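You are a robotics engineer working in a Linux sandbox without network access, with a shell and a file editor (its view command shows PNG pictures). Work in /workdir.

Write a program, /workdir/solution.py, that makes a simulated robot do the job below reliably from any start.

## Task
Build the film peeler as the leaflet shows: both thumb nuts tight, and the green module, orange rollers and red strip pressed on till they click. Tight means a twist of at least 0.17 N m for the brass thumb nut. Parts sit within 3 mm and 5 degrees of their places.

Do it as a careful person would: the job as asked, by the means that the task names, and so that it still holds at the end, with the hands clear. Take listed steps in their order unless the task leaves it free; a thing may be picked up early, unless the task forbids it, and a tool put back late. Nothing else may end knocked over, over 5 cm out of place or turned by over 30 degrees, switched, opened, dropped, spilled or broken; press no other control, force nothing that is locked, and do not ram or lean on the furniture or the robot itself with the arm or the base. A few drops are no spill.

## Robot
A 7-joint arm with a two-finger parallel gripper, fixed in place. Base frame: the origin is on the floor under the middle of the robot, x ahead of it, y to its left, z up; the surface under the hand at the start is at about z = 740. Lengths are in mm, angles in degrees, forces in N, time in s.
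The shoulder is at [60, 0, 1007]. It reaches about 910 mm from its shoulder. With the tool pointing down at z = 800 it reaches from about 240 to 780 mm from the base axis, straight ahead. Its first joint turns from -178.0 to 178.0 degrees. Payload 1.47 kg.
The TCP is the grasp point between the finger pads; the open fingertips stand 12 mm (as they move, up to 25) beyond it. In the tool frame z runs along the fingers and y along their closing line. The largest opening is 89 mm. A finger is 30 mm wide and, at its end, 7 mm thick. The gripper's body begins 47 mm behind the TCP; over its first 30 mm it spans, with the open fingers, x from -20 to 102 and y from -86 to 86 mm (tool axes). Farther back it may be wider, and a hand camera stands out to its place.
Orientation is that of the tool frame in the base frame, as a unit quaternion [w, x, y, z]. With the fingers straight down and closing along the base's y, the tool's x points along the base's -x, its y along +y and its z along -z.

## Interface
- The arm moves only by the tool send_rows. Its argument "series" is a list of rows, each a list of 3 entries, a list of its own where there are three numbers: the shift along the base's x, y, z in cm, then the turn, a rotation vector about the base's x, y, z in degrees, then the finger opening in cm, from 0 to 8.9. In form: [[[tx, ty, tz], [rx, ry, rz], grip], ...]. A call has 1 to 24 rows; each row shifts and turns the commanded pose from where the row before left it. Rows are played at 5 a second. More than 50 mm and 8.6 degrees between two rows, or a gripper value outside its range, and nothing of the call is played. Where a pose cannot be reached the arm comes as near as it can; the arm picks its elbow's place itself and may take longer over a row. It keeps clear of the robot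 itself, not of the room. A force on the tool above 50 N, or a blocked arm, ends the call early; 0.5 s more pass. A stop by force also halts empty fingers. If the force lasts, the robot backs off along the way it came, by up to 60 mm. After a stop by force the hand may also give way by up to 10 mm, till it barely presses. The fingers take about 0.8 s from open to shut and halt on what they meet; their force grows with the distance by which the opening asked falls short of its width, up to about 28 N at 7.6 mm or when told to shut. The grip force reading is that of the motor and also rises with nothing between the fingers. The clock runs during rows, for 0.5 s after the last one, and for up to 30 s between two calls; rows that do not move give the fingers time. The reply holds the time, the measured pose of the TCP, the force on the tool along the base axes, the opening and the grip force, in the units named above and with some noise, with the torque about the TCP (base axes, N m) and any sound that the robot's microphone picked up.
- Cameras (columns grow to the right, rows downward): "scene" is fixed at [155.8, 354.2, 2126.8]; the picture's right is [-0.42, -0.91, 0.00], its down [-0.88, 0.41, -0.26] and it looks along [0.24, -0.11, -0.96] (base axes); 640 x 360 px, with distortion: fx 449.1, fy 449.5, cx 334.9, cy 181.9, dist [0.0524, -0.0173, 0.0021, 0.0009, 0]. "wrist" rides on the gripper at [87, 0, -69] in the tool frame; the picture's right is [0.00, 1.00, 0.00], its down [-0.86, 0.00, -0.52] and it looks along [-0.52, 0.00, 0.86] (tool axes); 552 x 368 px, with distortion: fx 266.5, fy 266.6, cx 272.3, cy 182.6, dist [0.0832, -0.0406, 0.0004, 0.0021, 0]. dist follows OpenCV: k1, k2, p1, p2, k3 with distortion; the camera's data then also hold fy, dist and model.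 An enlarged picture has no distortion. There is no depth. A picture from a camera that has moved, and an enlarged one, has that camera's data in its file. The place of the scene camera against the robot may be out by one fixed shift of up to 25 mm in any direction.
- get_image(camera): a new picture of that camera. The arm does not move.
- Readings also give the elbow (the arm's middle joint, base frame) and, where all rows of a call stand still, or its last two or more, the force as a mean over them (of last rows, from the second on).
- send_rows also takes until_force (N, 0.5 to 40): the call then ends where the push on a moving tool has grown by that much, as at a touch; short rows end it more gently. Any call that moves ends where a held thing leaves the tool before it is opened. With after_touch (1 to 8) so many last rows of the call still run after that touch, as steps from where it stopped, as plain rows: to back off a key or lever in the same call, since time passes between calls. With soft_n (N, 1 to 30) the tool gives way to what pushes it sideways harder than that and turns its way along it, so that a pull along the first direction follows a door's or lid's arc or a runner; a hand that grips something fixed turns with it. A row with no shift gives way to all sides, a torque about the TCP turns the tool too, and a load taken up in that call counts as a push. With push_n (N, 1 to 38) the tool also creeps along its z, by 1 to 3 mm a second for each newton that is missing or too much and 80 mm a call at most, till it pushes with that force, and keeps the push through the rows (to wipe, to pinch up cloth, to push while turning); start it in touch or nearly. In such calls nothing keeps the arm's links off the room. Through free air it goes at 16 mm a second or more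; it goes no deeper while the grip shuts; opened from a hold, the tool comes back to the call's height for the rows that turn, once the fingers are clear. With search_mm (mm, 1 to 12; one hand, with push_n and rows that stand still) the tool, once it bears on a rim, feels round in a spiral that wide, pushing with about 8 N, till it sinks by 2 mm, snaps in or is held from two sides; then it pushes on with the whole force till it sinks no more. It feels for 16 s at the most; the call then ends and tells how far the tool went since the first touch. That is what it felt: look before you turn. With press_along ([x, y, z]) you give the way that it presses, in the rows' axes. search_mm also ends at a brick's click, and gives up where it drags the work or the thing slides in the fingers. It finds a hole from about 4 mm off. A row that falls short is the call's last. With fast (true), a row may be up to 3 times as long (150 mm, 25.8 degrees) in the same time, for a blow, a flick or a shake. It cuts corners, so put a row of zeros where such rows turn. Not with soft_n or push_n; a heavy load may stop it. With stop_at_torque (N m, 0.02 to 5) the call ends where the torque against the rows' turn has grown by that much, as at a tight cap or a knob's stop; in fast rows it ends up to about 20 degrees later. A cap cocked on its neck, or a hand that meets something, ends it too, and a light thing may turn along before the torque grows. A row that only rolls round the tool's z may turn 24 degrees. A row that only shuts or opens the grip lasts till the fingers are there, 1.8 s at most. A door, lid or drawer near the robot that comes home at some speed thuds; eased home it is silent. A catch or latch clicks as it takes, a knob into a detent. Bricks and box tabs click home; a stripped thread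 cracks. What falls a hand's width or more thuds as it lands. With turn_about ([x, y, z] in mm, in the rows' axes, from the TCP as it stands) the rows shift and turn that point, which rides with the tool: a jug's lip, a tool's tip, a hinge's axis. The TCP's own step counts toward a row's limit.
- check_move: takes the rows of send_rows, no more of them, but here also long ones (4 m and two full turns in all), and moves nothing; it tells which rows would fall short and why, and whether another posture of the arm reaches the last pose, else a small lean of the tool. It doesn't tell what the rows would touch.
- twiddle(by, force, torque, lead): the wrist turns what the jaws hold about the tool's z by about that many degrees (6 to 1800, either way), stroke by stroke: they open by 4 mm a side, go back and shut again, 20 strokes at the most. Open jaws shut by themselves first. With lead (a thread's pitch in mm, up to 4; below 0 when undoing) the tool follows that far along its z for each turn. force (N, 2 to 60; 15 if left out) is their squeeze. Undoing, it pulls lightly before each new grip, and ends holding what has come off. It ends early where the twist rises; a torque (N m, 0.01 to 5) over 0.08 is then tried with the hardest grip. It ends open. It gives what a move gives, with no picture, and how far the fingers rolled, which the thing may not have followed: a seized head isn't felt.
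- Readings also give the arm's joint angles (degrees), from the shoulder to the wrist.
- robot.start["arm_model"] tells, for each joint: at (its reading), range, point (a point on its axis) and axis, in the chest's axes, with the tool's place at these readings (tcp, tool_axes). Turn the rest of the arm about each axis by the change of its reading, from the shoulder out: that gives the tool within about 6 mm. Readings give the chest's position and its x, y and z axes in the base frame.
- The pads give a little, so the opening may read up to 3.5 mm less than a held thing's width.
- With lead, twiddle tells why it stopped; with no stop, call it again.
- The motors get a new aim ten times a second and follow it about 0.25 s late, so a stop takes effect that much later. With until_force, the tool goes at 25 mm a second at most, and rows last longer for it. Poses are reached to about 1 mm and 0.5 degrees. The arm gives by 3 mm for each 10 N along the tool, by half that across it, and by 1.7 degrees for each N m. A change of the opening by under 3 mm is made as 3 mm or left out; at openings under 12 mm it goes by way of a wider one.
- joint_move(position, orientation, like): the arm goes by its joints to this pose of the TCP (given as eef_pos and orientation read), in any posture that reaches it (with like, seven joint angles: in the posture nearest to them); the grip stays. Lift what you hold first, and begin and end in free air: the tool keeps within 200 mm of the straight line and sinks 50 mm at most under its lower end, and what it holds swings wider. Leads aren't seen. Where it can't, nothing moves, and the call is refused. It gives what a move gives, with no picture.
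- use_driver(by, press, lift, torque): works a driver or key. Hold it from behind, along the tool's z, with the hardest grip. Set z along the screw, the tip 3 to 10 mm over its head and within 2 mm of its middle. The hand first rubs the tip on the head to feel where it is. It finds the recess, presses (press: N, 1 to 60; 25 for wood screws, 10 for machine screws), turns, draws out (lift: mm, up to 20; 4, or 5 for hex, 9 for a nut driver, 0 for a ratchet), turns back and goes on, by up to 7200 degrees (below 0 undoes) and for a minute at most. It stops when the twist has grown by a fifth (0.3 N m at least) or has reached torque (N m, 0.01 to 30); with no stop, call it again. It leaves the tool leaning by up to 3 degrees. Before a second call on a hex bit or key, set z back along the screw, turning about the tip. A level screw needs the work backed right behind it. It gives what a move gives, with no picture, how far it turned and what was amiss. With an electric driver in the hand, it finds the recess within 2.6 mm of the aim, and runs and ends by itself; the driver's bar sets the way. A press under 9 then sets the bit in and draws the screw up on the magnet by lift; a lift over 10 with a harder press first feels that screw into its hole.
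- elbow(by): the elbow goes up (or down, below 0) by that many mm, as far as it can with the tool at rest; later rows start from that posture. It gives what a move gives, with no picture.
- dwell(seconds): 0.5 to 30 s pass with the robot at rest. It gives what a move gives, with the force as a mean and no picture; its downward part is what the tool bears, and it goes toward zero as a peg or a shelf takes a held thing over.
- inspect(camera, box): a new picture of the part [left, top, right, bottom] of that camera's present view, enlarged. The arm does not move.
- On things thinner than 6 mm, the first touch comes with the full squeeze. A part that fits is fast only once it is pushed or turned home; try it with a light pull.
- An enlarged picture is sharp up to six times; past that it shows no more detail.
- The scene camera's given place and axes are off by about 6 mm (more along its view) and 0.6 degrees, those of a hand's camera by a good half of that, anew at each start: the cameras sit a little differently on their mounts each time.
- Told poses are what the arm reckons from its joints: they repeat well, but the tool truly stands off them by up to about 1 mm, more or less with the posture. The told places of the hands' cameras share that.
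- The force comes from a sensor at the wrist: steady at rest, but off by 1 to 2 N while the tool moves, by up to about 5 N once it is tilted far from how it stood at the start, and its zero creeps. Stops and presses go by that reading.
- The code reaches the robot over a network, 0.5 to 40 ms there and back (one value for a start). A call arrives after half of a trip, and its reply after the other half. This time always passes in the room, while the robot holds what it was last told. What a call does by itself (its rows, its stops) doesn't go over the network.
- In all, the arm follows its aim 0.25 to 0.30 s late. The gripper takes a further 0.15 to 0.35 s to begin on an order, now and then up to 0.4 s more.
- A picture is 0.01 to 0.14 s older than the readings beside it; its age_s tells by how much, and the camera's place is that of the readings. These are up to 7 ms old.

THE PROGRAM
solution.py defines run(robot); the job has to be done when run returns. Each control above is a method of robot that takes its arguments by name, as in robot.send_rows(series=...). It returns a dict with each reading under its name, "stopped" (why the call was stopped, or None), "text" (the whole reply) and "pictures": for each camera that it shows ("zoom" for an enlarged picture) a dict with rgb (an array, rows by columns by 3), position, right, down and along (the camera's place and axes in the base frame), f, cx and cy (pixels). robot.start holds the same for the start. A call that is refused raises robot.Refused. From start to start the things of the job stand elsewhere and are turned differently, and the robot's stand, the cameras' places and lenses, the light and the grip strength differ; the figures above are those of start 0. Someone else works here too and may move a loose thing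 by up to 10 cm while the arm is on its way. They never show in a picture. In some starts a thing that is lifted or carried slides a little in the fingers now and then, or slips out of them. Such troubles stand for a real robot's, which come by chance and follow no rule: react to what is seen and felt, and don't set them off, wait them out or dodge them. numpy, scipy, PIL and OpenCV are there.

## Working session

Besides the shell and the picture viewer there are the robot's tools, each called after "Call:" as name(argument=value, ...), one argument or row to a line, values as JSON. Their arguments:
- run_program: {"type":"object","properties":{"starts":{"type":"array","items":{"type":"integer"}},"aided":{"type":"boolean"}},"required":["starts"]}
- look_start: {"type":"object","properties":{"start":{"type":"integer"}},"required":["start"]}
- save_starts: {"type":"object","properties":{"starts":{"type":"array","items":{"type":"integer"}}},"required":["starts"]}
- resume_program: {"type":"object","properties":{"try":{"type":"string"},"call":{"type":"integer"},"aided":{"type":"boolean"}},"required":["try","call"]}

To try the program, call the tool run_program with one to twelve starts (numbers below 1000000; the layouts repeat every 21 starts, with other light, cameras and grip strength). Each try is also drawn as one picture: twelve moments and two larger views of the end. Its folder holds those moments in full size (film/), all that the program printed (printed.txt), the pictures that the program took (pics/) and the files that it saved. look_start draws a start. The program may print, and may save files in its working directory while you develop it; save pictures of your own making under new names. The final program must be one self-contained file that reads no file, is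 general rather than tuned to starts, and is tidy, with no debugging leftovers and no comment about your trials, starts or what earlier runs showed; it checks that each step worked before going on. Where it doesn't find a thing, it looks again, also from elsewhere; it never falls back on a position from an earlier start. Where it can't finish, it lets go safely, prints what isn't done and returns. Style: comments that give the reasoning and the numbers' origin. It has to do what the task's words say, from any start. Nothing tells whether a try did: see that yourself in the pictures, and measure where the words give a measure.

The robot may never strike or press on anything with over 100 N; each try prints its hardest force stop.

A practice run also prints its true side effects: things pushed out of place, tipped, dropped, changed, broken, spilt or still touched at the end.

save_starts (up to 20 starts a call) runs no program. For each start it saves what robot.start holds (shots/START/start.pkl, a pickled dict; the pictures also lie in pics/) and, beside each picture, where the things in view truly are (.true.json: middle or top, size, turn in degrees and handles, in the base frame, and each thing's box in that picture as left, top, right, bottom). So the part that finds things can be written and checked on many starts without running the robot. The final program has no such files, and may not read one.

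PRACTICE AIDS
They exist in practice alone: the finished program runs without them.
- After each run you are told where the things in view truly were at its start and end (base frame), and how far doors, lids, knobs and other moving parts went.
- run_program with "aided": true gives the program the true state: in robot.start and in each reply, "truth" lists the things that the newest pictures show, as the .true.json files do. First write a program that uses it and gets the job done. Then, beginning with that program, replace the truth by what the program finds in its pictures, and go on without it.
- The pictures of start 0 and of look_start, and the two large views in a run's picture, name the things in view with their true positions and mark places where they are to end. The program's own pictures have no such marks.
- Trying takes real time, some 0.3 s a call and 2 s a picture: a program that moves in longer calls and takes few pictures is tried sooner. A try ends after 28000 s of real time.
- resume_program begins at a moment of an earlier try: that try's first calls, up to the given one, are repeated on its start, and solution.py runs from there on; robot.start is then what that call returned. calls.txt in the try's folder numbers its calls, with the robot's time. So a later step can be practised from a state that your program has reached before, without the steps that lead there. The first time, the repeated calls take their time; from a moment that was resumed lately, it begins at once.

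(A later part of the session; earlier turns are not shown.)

```bash
cd /workdir; cat src/g_job.py; cat dev/z_debug.py dev/mk.sh dev/lg.sh
```

```text
# ---------------------------------------------------------------------------
# The job.
# ---------------------------------------------------------------------------

TABLE = 740.0           # its height as the task gives it, good enough to find the base


def viewpoint(target, heading, tilt, distance_off):
    """The tool's pose in which the camera looks at target from that far."""
    rot = attitude(heading, tilt)
    return pose(target - rot @ apply(MOUNT, (0, 0, distance_off)), rot)


def overhead(x, y, z, tilt):
    """The tool's pose with the camera at that place; at a tilt of 31 it looks straight down."""
    rot = attitude(bearing((x, y)), tilt)
    return pose(np.array([x, y, z]) - rot @ MOUNT[:3, 3], rot)


class Job:
    def __init__(self, robot):
        self.arm = Arm(robot)
        self.room = None
        self.held = None        # the part in the fingers, in the tool's axes
        self.grip = None        # how it was taken

    # ----- Looking ---------------------------------------------------------

    def find_base(self):
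        self.arm.unwind(overhead(560, 0, TABLE + 450, 22))
        for x, y in ((560, 0), (560, 220), (560, -220), (650, 100), (480, -100)):
            self.arm.move(overhead(x, y, TABLE + 450, 22))
            picture = self.arm.picture()
            tint = picture.table_tint()
            picture.sort_colours(tint, TABLE)
            found = [base for base in detect(picture, BASE, TABLE) if base.score > 0.7]
            if found:
                return max(found, key=lambda base: base.score), tint
        raise Trouble("the base is nowhere to be seen")

    def calibrate(self, base):
        """The camera sits some millimetres and up to a degree off its told place. The base is
        measured from six sides; only the right correction makes all six agree."""
        sights, corners = [], BASE.shape.corners[::8]
        for heading, tilt, far in ((0, 30, 300), (-70, 0, 240), (-50, 35, 210),
                                   (0, 0, 200), (50, 35, 210), (70, 0, 240)):
            self.arm.move(viewpoint(apply(base.pose, (0, 0, 15)), heading, tilt, far))
            picture = self.arm.picture()
            picture = self.arm.enlarged(picture, base, 15)
            seen = fit([picture], base, (10, 10, 8, 2, 2, 4), 14)
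            seen = fit([picture], seen, (10, 10, 8, 2, 2, 4), 1.5)
            if seen.score > 0.6:
                sights.append((picture, picture.pixels(apply(seen.pose, corners))))
        if len(sights) < 4:
            raise Trouble("the base could not be measured")

        def misses(values, plate):
            place = base.pose @ nudge(values[6:])
            return np.concatenate([
                (picture.project(apply(inv(picture.told @ nudge(values[:6])) @ place, corners))
                 - pixels).ravel() / picture.scale(place[:3, 3]) for picture, pixels in sights]
                + [[30 * (place[2, 3] - z) for z in plate]])

        def solve(*plate):
            values = least_squares(misses, np.zeros(12), args=(plate,)).x
            return nudge(values[:6]), Thing(BASE, base.pose @ nudge(values[6:]))

        self.arm.camera_error, base = solve(self.feel_plate(solve()[1]))
        return base

    def feel_plate(self, base):
        """The plate's height by a light touch on its bare back corner: pictures tell depth worst,
        and the fingertips have to be right to a millimetre."""
        spot = base.pose @ pose((-62, 38, fingertip(0)), attitude(90))
        self.arm.opening = 0
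        self.arm.move(raised(spot, 80))
        self.arm.move(raised(spot, 5))
        if not self.arm.feel(raised(spot, -4), 2, 0.7):
            raise Trouble("the base is not felt where it is seen")
        height = self.arm.tool[2, 3] - fingertip(0)
        self.arm.move(raised(spot, 80))
        return height

    def survey(self, shift=0.0):
        """Looks over the table round the base, from above all that stands on it."""
        room, pictures = self.room, []
        self.arm.opening = WIDEST
        self.rise(room.level + 290)
        for x, y, tilt in ((720, 110, 34), (680, 330, 36), (500, 300, 18), (500, 0, 18),
                           (500, -300, 18), (680, -330, 36), (720, -110, 34)):
            self.arm.move(overhead(x - abs(shift), room.base.pose[1, 3] + y + shift,
                                   room.level + 410, tilt))
            pictures.append(self.arm.picture())
            room.update(pictures[-1])
        for picture in pictures:
            room.carve(picture)

    def choose(self, kind):
        """The next part of a kind: a sure one before a doubtful one, then the nearest."""
        for shift in (None, 50, -50):
            if shift:
                self.survey(shift)
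            found = [thing for thing in self.room.loose if thing.kind is kind]
            found.sort(key=lambda thing: norm((thing.pose - self.room.base.pose)[:2, 3])
                       + 3000 * max(0, 0.8 - thing.score))
            for thing in found:
                grip = plan_grip(self.room, thing)
                if grip:
                    return grip
        raise Trouble(f"no {kind.name} that can be gripped is to be seen")

    def measure(self, picture, thing):
        """A loose part's exact place, or None if a close look shows that it is no such part."""
        zoom = self.arm.enlarged(picture, thing, 8)
        others = [other for other in self.room.peeler + self.room.loose if other is not thing]
        turns = (0, 180) if thing.kind.period == 360 else (0,)
        seen = max((fit([zoom], Thing(thing.kind, thing.pose @ flat(0, 0, 0, turn)),
                        lying(thing.kind), 3, others) for turn in turns),
                   key=lambda seen: seen.score)
        self.room.loose.remove(thing)
        if seen.score < 0.45:
            return None
        self.room.loose.append(seen)
        return seen

    # ----- Moving ----------------------------------------------------------

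    def bodies(self, tool):
        """The hand and what it holds, with the tool at that pose."""
        gap = self.arm.gap if self.held else self.arm.opening
        hand = [(hand_shape(round(gap)), tool)]
        return hand + ([(self.held.kind.shape, tool @ self.held.pose)] if self.held else [])

    def lowest(self, tool):
        return min(apply(place, shape.corners)[:, 2].min() for shape, place in self.bodies(tool))

    def above(self, tool, z):
        """The pose raised as far as needed to have nothing of hand and part under z."""
        return raised(tool, max(0.0, z - self.lowest(tool)))

    def rise(self, z):
        """Straight up, and nearer to the robot where the arm would not reach."""
        goal = self.above(self.arm.aim, z)
        if goal[2, 3] > self.arm.aim[2, 3] + 0.5:
            for _ in range(20):
                goal = goal if in_reach(goal) else flat(-10, 0, 0) @ goal
            self.arm.move(goal, 30)

    def way_is_clear(self, way):
        for start, goal in zip(way, way[1:]):
            count = steps_for(start, goal, 25, 12)
            for tool in between(start, goal, np.arange(1, count + 1) / count):
                if not in_reach(tool) and tool is not goal:
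                    return False
                if any(self.room.clearance(*body) < 8 for body in self.bodies(tool)):
                    return False
        return True

    def travel(self, goal):
        """Up, across and down to goal: as low as is clear, directly or by way of the base."""
        room, start = self.room, self.arm.aim
        for height in (50, 90, 130):
            first, last = (self.above(tool, room.level + height) for tool in (start, goal))
            over = (*room.base.pose[:2, 3], max(first[2, 3], last[2, 3]))
            ways = [[first, last], [first] + [self.above(pose(over, tool[:3, :3]), room.level + 90)
                                              for tool in (first, last)] + [last]]
            way = next(filter(self.way_is_clear, ways), None)
            if way:
                break
        for tool in (way or ways[-1]) + [goal]:
            if not np.allclose(tool, self.arm.aim, atol=0.01):
                self.arm.move(tool, 30 if self.held else 45)

    # ----- Picking up ------------------------------------------------------

    def approach(self, kind):
        """Brings the hand before a part and returns its grip, checked from close by, since the
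        part may have been moved in the meantime."""
        grip = self.choose(kind)
        for _ in range(8):
            self.arm.opening = grip.opening
            self.travel(backed(grip.tool, STAND_OFF))
            picture = self.arm.picture()
            self.room.update(picture)
            near = [thing for thing in self.room.loose if thing.kind is kind
                    and norm((thing.pose - grip.thing.pose)[:2, 3]) < 20]
            thing = self.measure(picture, near[0]) if near else None
            self.room.carve(picture)
            again = thing and plan_grip(self.room, thing, heading_of(grip.tool))
            if again and norm(turn_of(again.tool[:3, :3] @ grip.tool[:3, :3].T)) < 21:
                return again
            grip = again or self.choose(kind)
        raise Trouble(f"no {kind.name} could be measured")

    def take(self, grip):
        arm, kind = self.arm, grip.thing.kind
        arm.opening = grip.opening
        arm.move(backed(grip.tool, 30))
        if arm.feel(grip.tool, 3, 4):
            if norm((arm.tool - grip.tool)[:3, 3]) > 2.5:
                raise Trouble(f"the fingers met something on the way to the {kind.name}")
            arm.move(raised(arm.aim, 1))
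        arm.grip(0)
        if not -3.5 < arm.gap - grip.hold.width < 1.5:      # the pads give by up to 3.5 mm
            raise Trouble(f"the fingers shut to {arm.gap} mm on the {kind.name}")
        self.room.loose.remove(grip.thing)
        place = inv(arm.tool) @ grip.tool @ grip.in_hand.pose
        place[1, 3] = grip.in_hand.pose[1, 3]               # the fingers centre it between them
        self.held, self.grip = Thing(kind, place), grip

    def let_go(self, opening):
        self.held = None
        self.arm.grip(opening)
        self.arm.move(backed(self.arm.aim, 45), 20)

    def set_down(self, there):
        goal = there.pose @ inv(self.held.pose)
        self.travel(raised(goal, 8))
        self.arm.feel(raised(goal, -2), 2, 1)
        self.let_go(self.grip.opening + 4)
        self.room.loose.append(there)

    def pick(self, kind):
        """Takes a part as it is held for fitting; one that lies badly is first fetched nearer."""
        for _ in range(3):
            grip = self.approach(kind)
            if grip.hold is kind.hold:
                return self.take(grip)
            there = resting_place(self.room, grip, grip.tool)
            self.take(grip)
            self.set_down(there)
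        raise Trouble(f"the {kind.name} could not be brought into reach")

    # ----- Fitting ---------------------------------------------------------

    def sight(self):
        """Measures the base and the held part from one place, so that the camera's errors
        cancel; the part may have slid in the fingers."""
        room, picture = self.room, self.arm.picture()
        expected = Thing(self.held.kind, picture.tool @ self.held.pose)
        zoom = self.arm.enlarged(picture, expected, 7)
        turn = bool(expected.kind.period)
        part = fit([zoom], expected, (3, 3, 0, 0, 0, turn), 5, room.peeler)
        if norm((part.pose - expected.pose)[:3, 3]) > 1.8 or part.score < 0.55:
            part = fit([zoom], expected, (3, 3, 3, 4, 4, turn), 6, room.peeler)
            note("   slid", (inv(expected.pose) @ part.pose)[:3, 3])
        base = fit([picture], room.base, (2, 2, 0.3, 0, 0, 1), 2.5, room.peeler[1:] + [part])
        if part.score < 0.4 or base.score < 0.4:
            raise Trouble(f"the {part.kind.name} is not to be made out over its place")
        room.base = base
        self.held = Thing(part.kind, inv(zoom.tool) @ part.pose)

    def height(self, seat):
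        """How far the held part still is above its seat."""
        return (inv(self.room.base.pose @ seat) @ self.arm.tool @ self.held.pose)[2, 3]

    def lower(self, seat):
        """Lowers the held part on to its seat; where it lands on a rim, it feels for the hole."""
        arm, kind = self.arm, self.held.kind
        mouth = kind.mouth - seat[2, 3]

        def tool_at(height):
            return self.room.base.pose @ raised(seat, height) @ inv(self.held.pose)

        self.travel(tool_at(mouth + 7))
        for _ in range(3):
            self.sight()
            arm.move(tool_at(mouth + 2))
            if not arm.feel(tool_at(max(mouth - 6, -1.5)), 3, 1) and mouth > 5:
                arm.feel(tool_at(-1.5), 4, 2)
            note("   lowered", round(self.height(seat), 2))
            home = mouth if kind is NUT else 2
            for radius in (2, 3):
                if self.height(seat) > home:
                    arm.push(30 if kind.clicks else 8, search_mm=radius)
                    note("   searched", round(self.height(seat), 2))
            if self.height(seat) <= home:
                return
            arm.move(raised(arm.aim, mouth + 7 - self.height(seat)), 10)
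        raise Trouble(f"the {kind.name} does not go down on to its place")

    def press(self, clicks):
        """Pushes the held part home, no harder than it takes to click."""
        for force in (12, 20, 30, 36):
            if self.arm.clicks > clicks:
                return
            self.arm.feel(raised(self.arm.aim, -3 - force / 2.5), force, 1)
        if self.arm.clicks == clicks:
            raise Trouble(f"the {self.held.kind.name} does not click")

    def tighten(self, seat):
        for _ in range(6):
            reply = self.arm.call("twiddle", by=1800, force=15, torque=0.24, lead=2.0)
            note("   twiddled", round(self.height(seat), 2))
            if reply["stopped"]:
                break

    def insert(self, place):
        arm, room, kind = self.arm, self.room, self.held.kind
        now = yaw_of(inv(room.base.pose) @ arm.tool @ self.held.pose)
        seat = flat(*place, 180 * (kind.period == 180 and abs(now) > 90))
        clicks = arm.clicks
        self.lower(seat)
        if kind.clicks:
            self.press(clicks)
        if kind is NUT:
            self.tighten(seat)
        note("   home", round(self.height(seat), 2))
        self.let_go(max(self.grip.opening, arm.gap))
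        picture = arm.picture()
        expected = Thing(kind, room.base.pose @ seat)
        seen = fit([arm.enlarged(picture, expected, 8)], expected,
                   (1, 1, 5, 2, 2, 2 * bool(kind.period)), 4, room.peeler)
        room.fitted.append(Thing(kind, seat))

    # ----- The whole -------------------------------------------------------

    def recover(self):
        """After a step that failed: puts aside what is still held, and looks at the table."""
        arm, room = self.arm, self.room
        if self.held and abs(arm.gap - self.grip.hold.width) < 3.5 and arm.opening == 0:
            self.set_down(resting_place(room, self.grip, arm.tool))
        else:
            self.let_go(max(arm.gap + 6, arm.opening))
        spot = arm.tool[:3, 3]
        arm.opening = WIDEST
        self.rise(room.level + 200)
        arm.move(overhead(*spot[:2], room.level + 330, 25))
        room.update(arm.picture())

    def build(self):
        base, tint = self.find_base()
        self.room = Room(self.calibrate(base), tint)
        self.survey()
        for kind in LEAFLET_ORDER:
            for place in kind.seats:
                for attempt in range(4):
                    try:
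                        self.pick(kind)
                        self.insert(place)
                        break
                    except Trouble as trouble:
                        print(trouble)
                        if attempt == 3 or "to be seen" in str(trouble):
                            raise
                        self.recover()
        self.rise(self.room.level + 200)


def run(robot):
    try:
        Job(robot).build()
    except Trouble as trouble:
        print("not done:", trouble)


# ----- development logging -----
import time as _time, pickle as _pickle, traceback as _tb, builtins as _bi
np.set_printoptions(precision=2, suppress=True, linewidth=200)
_log = open('log.txt', 'w', buffering=1); _n = [0]; _job = [None]
def _say(*a): _bi.print(*a, file=_log)
def print(*a): _say('P', *a); _bi.print(*a)
def note(*a): _say('N', *a)
def _six(T): return np.r_[T[:3, 3], turn_of(T[:3, :3])]
class _Robot:
    def __init__(s, r): s.r = r; s.start = r.start; s.Refused = r.Refused
    def __getattr__(s, name):
        def f(**k):
            r = getattr(s.r, name)(**k); _n[0] += 1
            if name in ('get_image', 'inspect'): _say(' #%d %s' % (_n[0], name)); return r
            known = ('time_s', 'eef_pos', 'orientation', 'force:', 'ft_torque', 'finger_gap', 'grip_force', 'joint', 'elbow', 'chest')
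            extra = [l for l in r['text'].split('\n') if not l.startswith(known + ('stopped', 'mean force'))]
            o = {a: b for a, b in k.items() if a not in ('series', 'position', 'orientation', 'like')}
            _say(' #%d %s%s t%.0f' % (_n[0], name[:4], len(k['series']) if 'series' in k else '', r.get('time_s', 0)), o or '', r.get('eef_pos'), 'F', r.get('force'), 'g', r.get('finger_gap'), 'j', [round(a) for a in r.get('joint angles', [])], ('STOP ' + r['stopped'].replace('stopped in ', '').replace('the force on the tool changed by as much as was asked', 'touch').split('; the commanded')[0]) if r['stopped'] else '', extra or '')
            return r
        return f
_fit = fit
def fit(pictures, thing, spread, reach, others=()):
    out = _fit(pictures, thing, spread, reach, others); p = pictures[0]
    if not p.colours and _job[0] is not None:
        piv = flat(*thing.pose[:3, 3], yaw_of(thing.pose))
        _say('  fit', thing.kind.name, _six(inv(piv) @ out.pose @ inv(thing.pose) @ piv), 'score %.2f' % out.score)
        im = cv2.resize((255 * (p.rgb[..., ::-1] / 255.) ** .75).astype(np.uint8), None, fx=1, fy=1)
        for u in visible_edges(p, out, others)[1]: cv2.circle(im, tuple((u * 16).astype(int)), 14, (255, 0, 255), -1, cv2.LINE_AA, 4)
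        cv2.imwrite('fit_%04d_%s.jpg' % (_n[0], thing.kind.name.split()[-1]), im)
        _pickle.dump(dict(told=p.told, error=p.error, gap=_job[0].arm.gap, kind=thing.kind.name, start=thing.pose, out=out.pose, spread=spread, reach=reach, others=[(o.kind.name, o.pose) for o in others]), open('fit_%04d_%s.pkl' % (_n[0], thing.kind.name.split()[-1]), 'wb'))
    return out
def _wrap(cls, name, before=None, after=None):
    if not hasattr(cls, name): return
    g = getattr(cls, name)
    def f(s, *a, **k):
        if before: _say(name.upper(), before(s, *a, **k))
        t = _time.process_time(); r = g(s, *a, **k)
        if after: _say(name, '->', after(s, r))
        return r
    setattr(cls, name, f)
_th = lambda t: t and '%s(%.0f,%.0f,%.0f y%.0f l%.0f s%.2f)' % (t.kind.name.split()[-1], *t.pose[:3, 3], yaw_of(t.pose), lean_of(t.pose), t.score)
_gr = lambda g: g and '%s w%g at%s tilt%g roll%.0f' % (_th(g.thing), g.hold.width, g.hold.at, g.tilt, roll_of(g.tool))
_wrap(Job, 'calibrate', after=lambda s, r: (_six(s.arm.camera_error), _six(r.pose), lean_of(r.pose).round(2)))
_wrap(Job, 'survey', after=lambda s, r: [_th(t) for t in sorted(s.room.loose, key=lambda t: t.kind.name)])
_wrap(Job, 'choose', after=lambda s, r: _gr(r))
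_wrap(Job, 'take', before=lambda s, g: _gr(g))
_wrap(Job, 'set_down', before=lambda s, *a: [_th(t) for t in a if isinstance(t, Thing)])
_wrap(Job, 'insert', before=lambda s, seat: (s.held.kind.name, np.array(seat)))
_wrap(Job, 'feel_plate', before=lambda s, b: (_six(b.pose),), after=lambda s, r: r)
def _scene(s):
    r = s.arm.robot; sc = r.start['pictures']['scene']; d = s.arm.tool[:3, 3] * [1, 1, 0] + [0, 0, 750] - sc['position']
    u = int(np.clip(sc['cx'] + sc['f'] * (d @ sc['right']) / (d @ sc['along']), 80, 560)); v = int(np.clip(sc['cy'] + sc['f'] * (d @ sc['down']) / (d @ sc['along']), 45, 315))
    r.get_image(camera='wrist'); return ''
_wrap(Job, 'recover', before=_scene)
_init = Job.__init__
def _i(s, r): _job[0] = s; _init(s, r)
Job.__init__ = _i
_run = run
def run(robot):
    t = _time.time()
    try: _run(_Robot(robot))
    except Exception: _say(_tb.format_exc()); raise
    finally: _say('real', round(_time.time() - t), 'cpu', round(_time.process_time()))
cd /workdir; cat src/*.py > solution.py; [ "$1" = dev ] && cat dev/z_debug.py >> solution.py; python3 -m py_compile solution.py && echo built
# lg.sh RUN FROM TO : compact log between call numbers
awk -v a=$2 -v b=$3 '/^ #/{n=substr($1,2)+0} n>=a&&n<=b' /workdir/runs/$1/log.txt | grep -v 'get_image\|inspect' | sed -e "s/ \[\"stopped in row.*//; s/the force on the tool changed by as much.*/touch/; s/\['mean force[^']*'\]//; s/'until_force'/uf/; s/STOP stopped in/STOP/" | cut -c1-${4:-260}
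```

```bash
cd /workdir; for s in 1 2 3 4 5 6; do echo == $s; grep -n "^P\|^survey\|^calibrate\|^feel_plate\|^real\|FEEL_PLATE" runs/012_start$s/log.txt | cut -c1-900 | head -8; done; ls runs/012_start2 | head -20; ls runs/012_start2/film
```

```text
== 1
36:FEEL_PLATE (array([545.35, 220.85, 756.71,   0.09,   0.07, -90.38]),)
41:feel_plate -> 755.6012222326644
42:calibrate -> (array([ 1.01,  0.75,  1.4 ,  0.31, -0.74,  0.55]), array([545.4 , 220.85, 755.63,   0.08,   0.11, -90.32]), np.float64(0.12))
58:survey -> ['bar(366,546,740 y80 l0 s0.90)', 'frame(683,521,740 y-178 l0 s0.95)', 'module(688,163,740 y-176 l0 s0.90)', 'roller(397,90,740 y79 l0 s0.93)', 'roller(468,-141,740 y168 l0 s0.91)', 'roller(581,-110,740 y170 l0 s0.93)', 'roller(658,56,740 y99 l0 s0.85)', 'roller(650,274,740 y26 l0 s0.94)', 'roller(298,-26,740 y79 l0 s0.90)', 'roller(632,-37,740 y80 l0 s0.94)', 'roller(583,19,740 y36 l0 s0.91)', 'strip(371,175,740 y131 l0 s1.00)', 'servo(510,-165,740 y167 l0 s0.79)', 'servo(521,-75,740 y-70 l0 s0.80)', 'servo(523,-22,740 y-178 l0 s0.81)', 'servo(784,-62,740 y-130 l0 s0.79)', 'nut(594,616,740 y49 l0 s0.97)', 'nut(615,390,740 y102 l0 s0.99)']
143:P the arm was stopped: stopped in row 5: the held thing left the tool; the commanded pose is now the measured one
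283:P the arm was stopped: stopped in row 17: the held thing left the tool; the commanded pose is now the measured one
306:survey -> ['bar(366,546,740 y80 l0 s0.85)', 'frame(513,186,740 y-90 l0 s0.54)', 'roller(398,88,740 y85 l0 s0.90)', 'roller(469,-142,740 y37 l0 s0.90)', 'roller(582,-112,740 y84 l0 s0.85)', 'roller(659,54,740 y13 l0 s0.88)', 'roller(298,-29,740 y92 l0 s0.92)', 'roller(618,83,740 y175 l0 s0.56)', 'roller(632,-39,740 y84 l0 s0.88)', 'roller(584,17,740 y59 l0 s0.88)', 'roller(652,273,740 y104 l0 s0.93)', 'strip(372,174,740 y131 l0 s1.00)', 'servo(783,-62,740 y-131 l0 s0.73)', 'nut(594,615,740 y60 l0 s0.98)', 'nut(617,388,740 y104 l0 s1.00)']
322:survey -> ['bar(367,546,740 y80 l0 s0.84)', 'frame(513,186,740 y-90 l0 s0.54)', 'module(590,239,740 y-91 l0 s0.50)', 'roller(399,88,740 y71 l0 s0.91)', 'roller(470,-142,740 y163 l0 s0.92)', 'roller(582,-111,740 y74 l0 s0.85)', 'roller(659,54,740 y140 l0 s0.80)', 'roller(299,-29,740 y160 l0 s0.89)', 'roller(584,18,740 y51 l0 s0.93)', 'roller(631,-38,740 y94 l0 s0.93)', 'roller(618,84,740 y161 l0 s0.63)', 'roller(653,274,740 y92 l0 s0.91)', 'strip(375,175,740 y131 l0 s0.99)', 'servo(785,-64,740 y-129 l0 s0.78)', 'nut(594,618,740 y131 l0 s0.98)', 'nut(617,389,740 y95 l0 s0.97)']
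== 2
34:FEEL_PLATE (array([547.77, 220.4 , 755.3 ,   0.08,  -0.07, -89.81]),)
39:feel_plate -> 756.6946079372187
40:calibrate -> (array([-1.75,  2.61, -3.05,  0.24,  0.26, -0.25]), array([547.7 , 220.4 , 756.66,   0.11,  -0.1 , -89.76]), np.float64(0.13))
56:survey -> ['bar(707,496,741 y89 l0 s1.00)', 'bar(707,453,741 y89 l0 s0.51)', 'frame(340,451,741 y-19 l0 s0.98)', 'module(425,363,741 y-179 l0 s0.93)', 'roller(443,166,741 y120 l0 s0.89)', 'roller(432,-42,741 y124 l0 s0.88)', 'roller(491,-128,741 y169 l0 s0.92)', 'roller(614,-186,741 y79 l0 s0.88)', 'roller(361,-87,741 y170 l0 s0.92)', 'roller(444,65,741 y122 l0 s0.89)', 'roller(638,-68,741 y80 l0 s0.95)', 'roller(740,-123,741 y98 l0 s0.90)', 'strip(667,149,741 y76 l0 s0.36)', 'strip(679,197,741 y77 l0 s1.00)', 'servo(404,301,741 y-83 l0 s0.83)', 'servo(583,-113,741 y-68 l0 s0.87)', 'servo(506,19,741 y-117 l0 s0.82)', 'servo(789,-34,741 y128 l0 s0.88)', 'nut(589,591,741 y50 l0 s0.97)', 'nut(587,418,741 y99 l0 s0.99)']
287:survey -> ['bar(707,453,741 y89 l0 s0.51)', 'bar(707,496,741 y89 l0 s0.98)', 'roller(432,-43,741 y174 l0 s0.91)', 'roller(491,-127,741 y40 l0 s0.92)', 'roller(444,166,741 y16 l0 s0.91)', 'roller(615,-185,741 y106 l0 s0.92)', 'roller(361,-86,741 y178 l0 s0.94)', 'roller(444,64,741 y142 l0 s0.91)', 'roller(638,-67,741 y175 l0 s0.88)', 'roller(739,-123,741 y130 l0 s0.92)', 'strip(667,147,741 y76 l0 s0.36)', 'strip(679,198,741 y77 l0 s1.00)', 'nut(589,591,741 y60 l0 s0.97)', 'nut(587,418,741 y107 l0 s0.98)']
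303:survey -> ['bar(707,453,741 y89 l0 s0.51)', 'bar(707,496,741 y89 l0 s0.95)', 'roller(432,-41,741 y160 l0 s0.85)', 'roller(490,-127,741 y164 l0 s0.90)', 'roller(614,-185,741 y75 l0 s0.86)', 'roller(443,166,741 y8 l0 s0.93)', 'roller(361,-87,741 y162 l0 s0.94)', 'roller(444,65,741 y91 l0 s0.90)', 'roller(638,-67,741 y78 l0 s0.92)', 'roller(739,-123,741 y113 l0 s0.90)', 'strip(667,147,741 y76 l0 s0.36)', 'strip(670,165,741 y77 l0 s0.56)', 'strip(678,197,741 y77 l0 s1.00)', 'nut(589,590,741 y177 l0 s0.97)', 'nut(587,417,741 y99 l0 s0.97)']
304:P no clamp bar that can be gripped is to be seen
305:P not done: no clamp bar that can be gripped is to be seen
== 3
34:FEEL_PLATE (array([597.98, 168.37, 757.53,   0.03,  -0.24, -90.61]),)
39:feel_plate -> 758.3811195091239
40:calibrate -> (array([ 3.66, -0.29,  0.41, -0.08, -0.07,  0.76]), array([597.94, 168.37, 758.36,   0.04,  -0.27, -90.65]), np.float64(0.25))
56:survey -> ['bar(657,456,742 y92 l0 s1.00)', 'frame(496,387,742 y-90 l0 s0.97)', 'module(485,220,742 y-175 l0 s0.93)', 'roller(363,-40,742 y161 l0 s0.90)', 'roller(453,89,742 y72 l0 s0.90)', 'roller(632,-122,742 y165 l0 s0.83)', 'roller(514,33,742 y4 l0 s0.92)', 'roller(481,-250,742 y76 l0 s0.93)', 'roller(630,-198,742 y75 l0 s0.96)', 'roller(694,-12,742 y95 l0 s0.96)', 'roller(713,-125,742 y169 l0 s0.90)', 'strip(712,173,742 y88 l0 s1.00)', 'servo(578,-70,742 y39 l0 s0.82)', 'servo(586,329,742 y-96 l0 s0.78)', 'servo(641,-38,742 y-143 l0 s0.79)', 'servo(787,-124,742 y3 l0 s0.75)', 'nut(703,492,742 y38 l0 s1.00)', 'nut(708,550,742 y38 l0 s1.00)']
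371:P the fingers shut to 0.0 mm on the thumb nut
394:survey -> ['bar(549,151,742 y89 l0 s0.59)', 'module(645,153,742 y-91 l0 s0.70)', 'roller(362,-41,742 y167 l0 s0.91)', 'roller(632,-123,742 y78 l0 s0.89)', 'roller(451,93,742 y10 l0 s0.90)', 'roller(513,33,742 y9 l0 s0.91)', 'roller(480,-251,742 y95 l0 s0.90)', 'roller(630,-198,742 y167 l0 s0.94)', 'roller(712,-125,742 y100 l0 s0.91)', 'roller(693,-11,742 y99 l0 s0.94)', 'strip(711,174,742 y88 l0 s1.00)', 'nut(664,641,742 y43 l0 s0.94)']
410:survey -> ['bar(548,148,742 y89 l0 s0.65)', 'module(645,153,742 y-91 l0 s0.70)', 'roller(363,-41,742 y109 l0 s0.92)', 'roller(452,93,742 y152 l0 s0.92)', 'roller(515,33,742 y180 l0 s0.92)', 'roller(631,-123,742 y44 l0 s0.90)', 'roller(482,-247,742 y14 l0 s0.91)', 'roller(628,-197,742 y83 l0 s0.88)', 'roller(695,-12,742 y180 l0 s0.88)', 'roller(714,-125,742 y107 l0 s0.91)', 'strip(712,173,742 y88 l0 s0.99)', 'nut(546,266,742 y21 l0 s0.79)', 'nut(664,641,742 y64 l0 s0.99)', 'nut(548,295,742 y93 l0 s0.78)']
432:survey -> ['bar(548,148,742 y89 l0 s0.65)', 'module(645,153,742 y-91 l0 s0.71)', 'roller(362,-40,742 y167 l0 s0.87)', 'roller(632,-123,742 y78 l0 s0.90)', 'roller(451,93,742 y10 l0 s0.91)', 'roller(514,33,742 y9 l0 s0.91)', 'roller(480,-250,742 y95 l0 s0.90)', 'roller(630,-198,742 y78 l0 s0.94)', 'roller(712,-124,742 y98 l0 s0.91)', 'roller(694,-11,742 y100 l0 s0.92)', 'strip(711,174,742 y88 l0 s1.00)', 'nut(546,266,742 y21 l0 s0.79)', 'nut(664,641,742 y43 l0 s0.94)']
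== 4
34:FEEL_PLATE (array([597.39, 169.77, 755.12,  -0.04,   0.03, -90.03]),)
39:feel_plate -> 757.090188877681
40:calibrate -> (array([-2.56,  2.44,  0.69, -0.19,  0.19, -0.11]), array([597.28, 169.77, 757.04,  -0.  ,  -0.01, -89.92]), np.float64(0.01))
56:survey -> ['bar(772,467,741 y155 l0 s0.97)', 'frame(507,415,741 y-98 l0 s0.84)', 'module(649,376,741 y-42 l0 s0.96)', 'roller(581,-103,741 y120 l0 s0.91)', 'roller(697,15,741 y95 l0 s0.87)', 'roller(769,-80,741 y95 l0 s0.91)', 'roller(886,-86,741 y5 l0 s0.92)', 'roller(479,104,741 y13 l0 s0.87)', 'roller(429,-161,741 y165 l0 s0.96)', 'roller(691,-182,741 y76 l0 s0.86)', 'roller(776,-188,741 y166 l0 s0.92)', 'strip(711,127,741 y66 l0 s1.00)', 'servo(469,7,741 y179 l0 s0.83)', 'servo(583,-179,741 y-109 l0 s0.82)', 'servo(698,-124,741 y-148 l0 s0.80)', 'servo(607,10,741 y-78 l0 s0.86)', 'nut(622,575,741 y129 l0 s0.94)', 'nut(470,208,741 y90 l0 s0.99)']
277:survey -> ['bar(773,468,741 y155 l0 s0.97)', 'module(649,157,741 y-90 l0 s0.70)', 'roller(581,-104,741 y79 l0 s0.86)', 'roller(698,15,741 y100 l0 s0.87)', 'roller(769,-80,741 y127 l0 s0.90)', 'roller(886,-85,741 y145 l0 s0.89)', 'roller(429,-162,741 y105 l0 s0.87)', 'roller(691,-181,741 y34 l0 s0.94)', 'roller(776,-187,741 y60 l0 s0.88)', 'roller(479,104,741 y90 l0 s0.89)', 'strip(711,127,741 y66 l0 s1.00)', 'nut(623,575,741 y89 l0 s1.00)', 'nut(470,208,741 y9 l0 s0.99)']
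293:survey -> ['bar(773,465,741 y155 l0 s0.93)', 'module(639,176,741 y-90 l0 s0.78)', 'roller(581,-104,741 y45 l0 s0.89)', 'roller(699,16,741 y1 l0 s0.90)', 'roller(770,-81,741 y90 l0 s0.90)', 'roller(886,-86,741 y136 l0 s0.92)', 'roller(429,-162,741 y160 l0 s0.89)', 'roller(690,-182,741 y25 l0 s0.95)', 'roller(479,104,741 y63 l0 s0.89)', 'roller(777,-188,741 y26 l0 s0.91)', 'strip(704,112,741 y66 l0 s0.66)', 'strip(711,126,741 y66 l0 s1.00)', 'nut(624,572,741 y129 l0 s0.96)', 'nut(469,207,741 y65 l0 s0.94)']
294:P no clamp bar that can be gripped is to be seen
295:P not done: no clamp bar that can be gripped is to be seen
== 5
34:FEEL_PLATE (array([547.5 , 171.09, 756.11,   0.07,  -0.03, -90.25]),)
39:feel_plate -> 757.6142059110246
40:calibrate -> (array([-1.17, -1.1 ,  1.21, -0.13,  0.04,  0.54]), array([547.42, 171.08, 757.58,   0.07,  -0.08, -90.39]), np.float64(0.1))
56:survey -> ['bar(541,461,742 y172 l0 s0.99)', 'frame(393,353,742 y-9 l0 s0.93)', 'module(598,386,742 y-146 l0 s0.90)', 'roller(357,11,742 y161 l0 s0.90)', 'roller(447,97,742 y73 l0 s0.90)', 'roller(468,-181,742 y164 l0 s0.90)', 'roller(697,118,742 y140 l0 s0.83)', 'roller(418,-131,742 y164 l0 s0.95)', 'roller(583,-169,742 y88 l0 s0.91)', 'roller(623,-88,742 y166 l0 s0.93)', 'roller(664,39,742 y58 l0 s0.94)', 'strip(704,255,742 y80 l0 s0.98)', 'servo(640,-147,742 y-159 l0 s0.83)', 'servo(582,-1,742 y19 l0 s0.81)', 'servo(702,-37,742 y35 l0 s0.72)', 'servo(730,-173,742 y-82 l0 s0.79)', 'nut(657,380,742 y94 l0 s0.94)', 'nut(766,432,742 y95 l0 s0.91)']
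245:survey -> ['bar(541,460,742 y172 l0 s0.97)', 'module(591,184,742 y-91 l0 s0.70)', 'roller(356,11,742 y166 l0 s0.90)', 'roller(467,-181,742 y169 l0 s0.90)', 'roller(446,101,742 y10 l0 s0.87)', 'roller(698,117,742 y10 l0 s0.87)', 'roller(417,-132,742 y80 l0 s0.94)', 'roller(582,-169,742 y78 l0 s0.93)', 'roller(622,-88,742 y78 l0 s0.90)', 'roller(663,39,742 y100 l0 s0.93)', 'strip(703,255,742 y80 l0 s0.99)', 'servo(730,-173,742 y-82 l0 s0.85)', 'nut(656,379,742 y100 l0 s0.96)', 'nut(765,431,742 y100 l0 s0.92)']
717:real 1969 cpu 43
== 6
34:FEEL_PLATE (array([547.46, 270.48, 755.37,  -0.02,  -0.01, -89.72]),)
39:feel_plate -> 756.7094953948385
40:calibrate -> (array([ 1.14,  2.09, -2.24, -0.2 , -0.14, -0.29]), array([547.38, 270.48, 756.68,  -0.  ,  -0.05, -89.72]), np.float64(0.04))
56:survey -> ['bar(591,659,741 y89 l0 s0.82)', 'frame(515,528,741 y-88 l0 s0.94)', 'module(675,370,741 y43 l0 s0.95)', 'roller(470,94,741 y82 l0 s0.89)', 'roller(621,-42,741 y175 l0 s0.86)', 'roller(522,120,741 y14 l0 s0.92)', 'roller(760,-109,741 y104 l0 s0.88)', 'roller(481,18,741 y69 l0 s0.86)', 'roller(535,-117,741 y104 l0 s0.86)', 'roller(690,-55,741 y58 l0 s0.89)', 'roller(581,16,741 y147 l0 s0.85)', 'strip(684,192,741 y89 l0 s1.00)', 'servo(399,204,741 y169 l0 s0.71)', 'servo(394,119,741 y62 l0 s0.74)', 'servo(416,3,741 y-110 l0 s0.81)', 'servo(637,107,741 y-112 l0 s0.77)', 'nut(323,444,741 y122 l0 s0.99)', 'nut(365,498,741 y122 l0 s0.94)']
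358:P the arm was stopped: stopped in row 3: the held thing left the tool; the commanded pose is now the measured one
376:P the fingers shut to 0.0 mm on the thumb nut
694:survey -> ['roller(760,-109,741 y109 l0 s0.86)', 'strip(684,192,741 y89 l0 s1.00)']
710:survey -> ['roller(760,-109,741 y100 l0 s0.92)', 'strip(684,192,741 y88 l0 s1.00)', 'nut(484,364,741 y30 l0 s0.77)', 'nut(513,379,741 y120 l0 s0.61)', 'nut(484,391,741 y146 l0 s0.72)']
calls.txt
film
film.png
fit_0006_base.jpg
fit_0006_base.pkl
fit_0009_base.jpg
fit_0009_base.pkl
fit_0012_base.jpg
fit_0012_base.pkl
fit_0015_base.jpg
fit_0015_base.pkl
fit_0018_base.jpg
fit_0018_base.pkl
fit_0021_base.jpg
fit_0021_base.pkl
fit_0044_module.jpg
fit_0044_module.pkl
fit_0052_base.jpg
fit_0052_base.pkl
fit_0052_module.jpg
00_0s.png
01_20s.png
02_39s.png
03_65s.png
04_90s.png
05_109s.png
06_133s.png
07_157s.png
08_206s.png
09_266s.png
10_314s.png
11_361s.png
```

```bash
cd /workdir; ls runs/012_start2/pics | head -30; ls runs/012_start2 | grep -v fit_; python3 dev/sheet.py pics/s.png 2 1 runs/012_start2/film/00_0s.png runs/012_start4/film/00_0s.png runs/012_start6/film/00_0s.png runs/012_start1/film/00_0s.png; cat dev/sheet.py; cat dev/vis0.py | head -40; cat dev/t_detect.py
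```

```text
000_scene.json
000_scene.png
000_wrist.json
000_wrist.png
003_wrist.json
003_wrist.png
006_wrist.json
006_wrist.png
007_zoom.json
007_zoom.png
009_wrist.json
009_wrist.png
010_zoom.json
010_zoom.png
013_wrist.json
013_wrist.png
014_zoom.json
014_zoom.png
016_wrist.json
016_wrist.png
017_zoom.json
017_zoom.png
020_wrist.json
020_wrist.png
021_zoom.json
021_zoom.png
023_wrist.json
023_wrist.png
024_zoom.json
024_zoom.png
calls.txt
film
film.png
log.txt
pics
printed.txt
solution.py
import sys,cv2,numpy as np,os
out=sys.argv[1]; cols=int(sys.argv[2]); sc=float(sys.argv[3]); fs=sys.argv[4:]
ims=[]
for f in fs:
    im=cv2.imread(f); im=cv2.resize(im,None,fx=sc,fy=sc,interpolation=cv2.INTER_CUBIC if sc>1 else cv2.INTER_AREA)
    cv2.putText(im,os.path.basename(f)[:-4],(3,14),0,0.5,(0,0,255),1); ims.append(im)
H=max(i.shape[0] for i in ims); W=max(i.shape[1] for i in ims)
rows=(len(ims)+cols-1)//cols
S=np.zeros((rows*H,cols*W,3),np.uint8)
for k,im in enumerate(ims): S[k//cols*H:k//cols*H+im.shape[0],k%cols*W:k%cols*W+im.shape[1]]=im
cv2.imwrite(out,S)
"dev helpers: load pictures, triangulate, rectify"
import json,cv2,numpy as np
from scipy.optimize import least_squares
def load(f):
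    d=json.load(open(f[:-4]+'.json')); d={k:(np.array(v) if isinstance(v,list) else v) for k,v in d.items()}
    d['rgb']=cv2.imread(f)[...,::-1].copy(); return d
def proj(p,P):
    d=np.asarray(P,float)-p['position']; z=d@p['along']
    return np.stack([p['cx']+p['f']*(d@p['right'])/z,p['cy']+p['f']*(d@p['down'])/z],-1)
def ray(p,u,v):
    return p['along']+p['right']*(u-p['cx'])/p['f']+p['down']*(v-p['cy'])/p['f']
def onz(p,u,v,z):
    r=ray(p,u,v); return p['position']+r*(z-p['position'][2])/r[2]
import sys,glob,json,time; sys.path.insert(0,'/workdir/dev')
for f in sorted(glob.glob('/workdir/src/[a-d]*.py')): exec(open(f).read())
from vis0 import load
NAMES={'servo frame':FRAME,'clamp bar':BAR,'blue servo':SERVO,'black pinch roller':PINCH,'brass thumb nut':NUT,'orange drive roller':DRIVE,'red keeper strip':STRIP,'green driver module':MODULE,'peeler base':BASE}
def draw(p,things):
    im=p.rgb[...,::-1].copy()
    for t in things:
        _,px,_=visible_edges(p,t,())
        for u in px: cv2.circle(im,tuple((u*16).astype(int)),8,(255,0,255),-1,cv2.LINE_AA,4)
        if len(px): cv2.putText(im,'%s %.2f'%(t.kind.name.split()[-1][:3],t.score),tuple(px.max(0).astype(int)),0,.4,(0,0,0))
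    return im
if __name__=='__main__':
  for s in eval(sys.argv[1]):
    T=json.load(open(f'runs/008_start{s}/truth.json')); fs=sorted(glob.glob(f'runs/008_start{s}/pics/*wrist.png'))[1:]
    pics=[Picture(load(f),np.eye(4),89) for f in fs]; tint=pics[min(5,len(pics)-2)].table_tint(); t0=time.time()
    res={i:[] for i in range(len(T))}; false=[]; ims=[]
    for k,p in enumerate(pics):
        p.sort_colours(tint,740); found=[t for kind in (BASE,)+LEAFLET_ORDER for t in detect(p,kind,740)]
        for t in found:
            m=[i for i,u in enumerate(T) if NAMES.get(u['name']) is t.kind and norm(t.pose[:2,3]-u['centre'][:2])<15]
            if m: res[m[0]].append('%.2f/%d'%(t.score,wrap(yaw_of(t.pose)-T[m[0]]['yaw'],t.kind.period) if t.kind.period else 0))
            else: false.append((k,t.kind.name,t.pose[:2,3].round().tolist(),round(float(t.score),2)))
        ims.append(draw(p,found))
    print(s,'t',round(time.time()-t0,1),' | '.join(T[i]['name'].split()[-2][:5]+' '+' '.join(v) for i,v in res.items() if T[i]['name'] in NAMES)); print('   extra',false)
    ims+=[ims[0]*0]*(-len(ims)%3); cv2.imwrite('pics/s.png',np.vstack([np.hstack(ims[i:i+3]) for i in range(0,len(ims),3)]))
```

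View /workdir/pics/s.png

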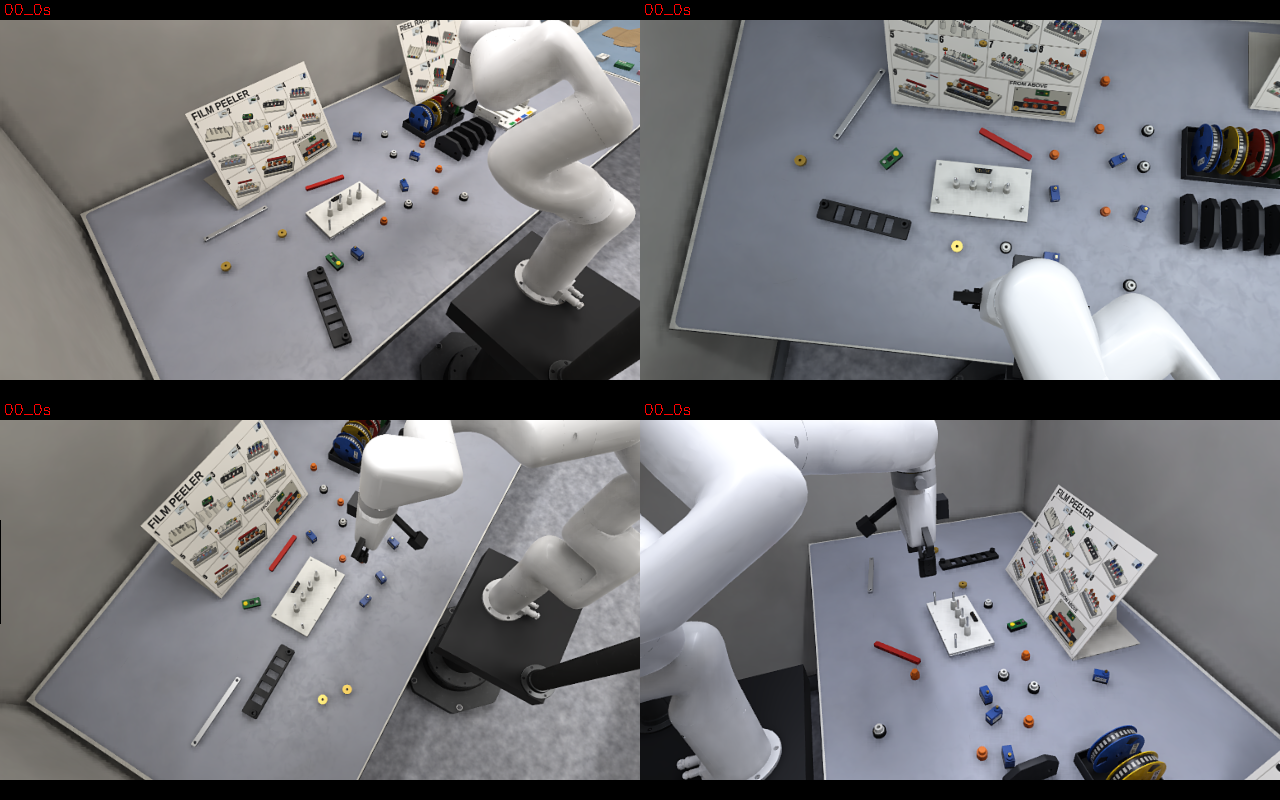

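```bash
cd /workdir; sh dev/lg.sh 012_start1 66 100 200; echo ...; sh dev/lg.sh 012_start1 170 192 200; echo ....; grep -n "left the tool" runs/012_start6/log.txt | cut -c1-50
```

```text
 #66 send3 t101  [680.7, 100.7, 815.7] F [0.0, -0.2, -0.2] g 50.0 j [26, 42, -22, 85, 18, 56, 151]  
 #67 send24 t106  [596.8, 208.2, 816.0] F [-0.2, -0.3, -0.1] g 50.0 j [18, 30, 4, 102, -2, 48, 38]  
 #68 send6 t108  [588.6, 219.6, 816.0] F [-0.2, -0.3, -0.2] g 50.0 j [17, 30, 7, 102, -4, 48, 26]  
 #69 send2 t109  [588.7, 220.3, 795.0] F [-0.2, 0.0, 0.2] g 50.0 j [17, 32, 6, 103, -4, 45, 26]  
  fit green module [ 0.9  -0.21 -0.    0.   -0.   -0.46] score 0.67
  fit base [ 0.39 -0.23  0.55 -0.    0.   -0.06] score 0.86
 #72 send1 t110  [588.6, 219.8, 790.7] F [-0.1, -0.2, 0.0] g 50.0 j [17, 32, 6, 103, -5, 45, 26]  
 #73 send8 t111 {uf: 3} [587.7, 221.0, 789.3] F [-0.1, 0.4, 0.4] g 50.0 j [17, 32, 6, 103, -5, 44, 26] STOP row 4: touch 
N    lowered 7.06
 #74 send6 t115 {'push_n': 30, 'search_mm': 2} [587.7, 220.9, 781.7] F [-0.6, 0.3, 0.2] g 50.0 j [17, 34, 6, 103, -5, 44, 26] STOP row 6: it sank and bears again, or is held from two sides ['the tool 
N    searched -0.54
N    home -0.54
 #75 send2 t117  [588.2, 221.5, 781.2] F [-0.3, -0.2, 0.1] g 59.6 j [17, 34, 6, 103, -5, 44, 26]  
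 #76 send4 t118  [588.5, 221.0, 826.1] F [-0.2, 0.1, 0.0] g 59.6 j [17, 29, 7, 102, -4, 50, 26]  
  fit green module [-0.3  -0.25 -0.42 -2.55 -0.43  0.2 ] score 0.63
choose -> frame(683,521,740 y-178 l0 s0.95) w44 at(0, 0) tilt40 roll-38
 #79 send11 t121  [613.6, 519.0, 845.2] F [0.0, 0.3, 0.0] g 54.4 j [58, 51, -14, 75, -36, 32, 75]  
 #80 send1 t122  [614.2, 518.5, 845.9] F [0.1, 0.2, -0.1] g 54.4 j [58, 51, -14, 75, -36, 32, 75]  
  fit frame [-1.41  1.73  0.    0.    0.   -0.06] score 0.93
  fit frame [ 1.44 -1.72  0.    0.    0.   -0.08] score 0.77
TAKE frame(684,520,740 y-178 l0 s0.93) w44 at(0, 0) tilt40 roll-38
 #83 send3 t124  [660.6, 518.3, 792.7] F [0.2, 0.3, 0.3] g 54.4 j [52, 64, -13, 61, -33, 32, 72]  
 #84 send8 t126 {uf: 3} [680.0, 519.0, 769.3] F [-0.2, 0.3, 0.1] g 54.4 j [50, 71, -12, 51, -31, 33, 69]  
 #85 send2 t128  [679.9, 519.1, 769.3] F [-0.1, 0.2, 0.1] g 44.0 j [50, 71, -12, 52, -31, 33, 69]  
SET_DOWN ['frame(560,460,740 y-137 l0 s1.00)']
 #86 send3 t129  [679.3, 518.7, 818.4] F [0.3, 0.3, -0.6] g 44.0 j [50, 65, -11, 55, -31, 36, 67]  
 #87 send8 t131  [556.5, 458.1, 820.0] F [-0.6, 0.4, -0.6] g 44.0 j [38, 37, -3, 108, -50, -7, 46]  
 #88 send3 t133  [557.3, 458.2, 777.4] F [-0.2, 0.1, -0.2] g 44.0 j [46, 44, -13, 106, -48, -14, 48]  
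 #89 send11 t135 {uf: 2} [556.8, 457.4, 769.2] F [-0.3, 0.3, 0.3] g 44.0 j [47, 45, -14, 106, -47, -15, 48] STOP row 10: touch 
 #90 send2 t136  [556.8, 457.4, 769.1] F [-0.5, 0.1, 0.3] g 58.5 j [47, 45, -14, 106, -47, -15, 48]  
 #91 send4 t138  [535.6, 437.7, 803.3] F [-0.4, 0.1, 0.4] g 58.5 j [49, 36, -16, 114, -48, -15, 47]  
choose -> frame(560,460,740 y-137 l0 s1.00) w17.5 at(0.0, 0.0) tilt0 roll-90
 #92 send1 t139  [535.8, 438.0, 819.5] F [-0.3, 0.2, 0.2] g 24.4 j [46, 34, -12, 115, -49, -12, 47]  
 #93 send20 t144  [559.9, 460.1, 866.8] F [-0.3, -0.2, 0.0] g 24.4 j [43, 49, -1, 61, 1, 70, 90]  
 #94 send1 t144  [560.1, 460.0, 866.9] F [-0.2, -0.1, -0.1] g 24.4 j [43, 49, -1, 61, 1, 70, 90]  
  fit frame [ 0.1  -0.05  0.    0.    0.   -0.02] score 0.91
  fit frame [-0.06  0.09  0.    0.    0.   -0.01] score 0.73
TAKE frame(559,461,740 y-138 l0 s0.91) w17.5 at(0.0, 0.0) tilt0 roll-90
 #97 send3 t146  [558.3, 460.6, 796.9] F [-0.4, -0.2, 0.0] g 24.4 j [43, 53, -1, 66, 1, 61, 90]  
 #98 send8 t148 {uf: 3} [558.2, 460.9, 768.0] F [-0.1, -0.1, 0.3] g 24.4 j [44, 55, -1, 66, 1, 58, 90]  
 #99 send2 t150  [558.4, 460.7, 768.1] F [-0.2, -0.1, 0.3] g 17.8 j [44, 55, -1, 67, 1, 58, 90]  
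INSERT ('frame', array([  0. , -26.9,   0. ]))
 #100 send5 t152  [558.8, 460.7, 859.4] F [-0.1, 0.1, 0.2] g 0.0 j [44, 49, -1, 63, 1, 68, 90] STOP row 5: the held thing left the tool 
P the arm was stopped: stopped in row 5: the held thing left the tool; the commanded pose is now the measured one
...
 #170 send2 t252  [544.4, 219.9, 853.5] F [-0.1, -0.1, 0.2] g 28.1 j [35, 20, -11, 111, 5, 50, 21]  
 #171 send23 t258  [545.5, 219.8, 855.8] F [0.2, -0.5, 0.6] g 28.1 j [55, 62, -32, 58, -11, 105, 132]  
 #172 send11 t260  [529.8, -79.5, 828.6] F [0.1, -0.4, 0.6] g 28.1 j [51, 40, -45, 112, -26, 63, 128]  
 #173 send1 t261  [529.8, -79.1, 828.7] F [0.2, -0.4, 0.6] g 28.1 j [51, 40, -45, 112, -26, 63, 128]  
  fit servo [ 0.02 -0.23  0.    0.    0.    0.58] score 0.87
  fit servo [-0.05  0.21  0.    0.    0.    0.46] score 0.57
TAKE servo(510,-169,740 y167 l0 s0.87) w17.75 at(0.0, 0.0) tilt55 roll-84
 #176 send3 t263  [518.0, -134.9, 788.9] F [0.1, -0.3, 0.5] g 28.1 j [46, 44, -46, 117, -28, 53, 128]  
 #177 send8 t265 {uf: 3} [512.2, -158.9, 772.6] F [0.2, -0.3, 0.8] g 28.1 j [44, 46, -46, 118, -29, 48, 129]  
 #178 send2 t267  [512.2, -158.9, 772.6] F [0.2, -0.4, 0.8] g 18.1 j [44, 46, -46, 118, -29, 48, 129]  
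SET_DOWN ['servo(650,-110,740 y-101 l0 s1.00)']
 #179 send3 t268  [512.4, -158.7, 822.7] F [0.2, -0.5, 0.2] g 18.1 j [47, 39, -50, 120, -31, 53, 126]  
 #180 send19 t272  [640.0, -107.8, 823.3] F [0.1, 0.1, -0.1] g 18.1 j [-23, 24, 12, 120, -175, 19, 171]  
 #181 send3 t274  [639.7, -107.8, 780.5] F [0.1, 0.2, 0.2] g 18.1 j [-30, 30, 18, 120, -174, 25, 165]  
 #182 send10 t276 {uf: 2} [639.7, -108.2, 772.4] F [0.2, 0.3, 0.7] g 18.1 j [-44, 35, 32, 121, -169, 27, 152] STOP row 10: touch 
 #183 send2 t278  [639.8, -108.2, 772.4] F [0.1, 0.3, 0.4] g 31.8 j [-44, 35, 32, 121, -169, 27, 152]  
 #184 send4 t279  [603.2, -101.1, 798.1] F [0.2, 0.2, 0.2] g 31.8 j [-58, 30, 45, 130, -167, 28, 147]  
choose -> servo(650,-110,740 y-101 l0 s1.00) w17.75 at(0.0, 0.0) tilt0 roll0
 #185 send1 t280  [603.2, -101.4, 816.3] F [0.1, 0.2, 0.2] g 24.8 j [-62, 29, 49, 130, -164, 26, 144]  
 #186 send11 t284  [650.1, -110.0, 878.1] F [-0.4, -0.3, 0.2] g 24.8 j [-53, 46, 59, 89, -41, 70, 24]  
 #187 send1 t284  [650.0, -109.7, 878.0] F [-0.2, -0.1, 0.4] g 24.8 j [-53, 46, 59, 89, -41, 70, 24]  
  fit servo [ 0.29 -0.12  0.    0.    0.    0.29] score 0.84
  fit servo [-0.29  0.08  0.    0.    0.    0.29] score 0.57
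TAKE servo(649,-110,740 y-101 l0 s0.84) w17.75 at(0.0, 0.0) tilt0 roll0
 #190 send3 t286  [648.3, -110.9, 808.3] F [-0.2, -0.1, 0.4] g 24.8 j [-52, 51, 55, 92, -46, 62, 27]  
 #191 send8 t289 {uf: 3} [648.3, -110.3, 777.6] F [-0.2, -0.1, 0.6] g 24.8 j [-51, 53, 53, 92, -48, 59, 28]  
 #192 send2 t290  [648.1, -110.6, 777.7] F [-0.1, -0.5, 0.6] g 18.1 j [-51, 53, 53, 93, -48, 59, 28]  
INSERT ('servo', array([ 18.35, -26.9 ,   0.  ]))
....
357: #241 send3 t408  [323.0, 443.8, 819.9] F [0.5
358:P the arm was stopped: stopped in row 3: the h
```

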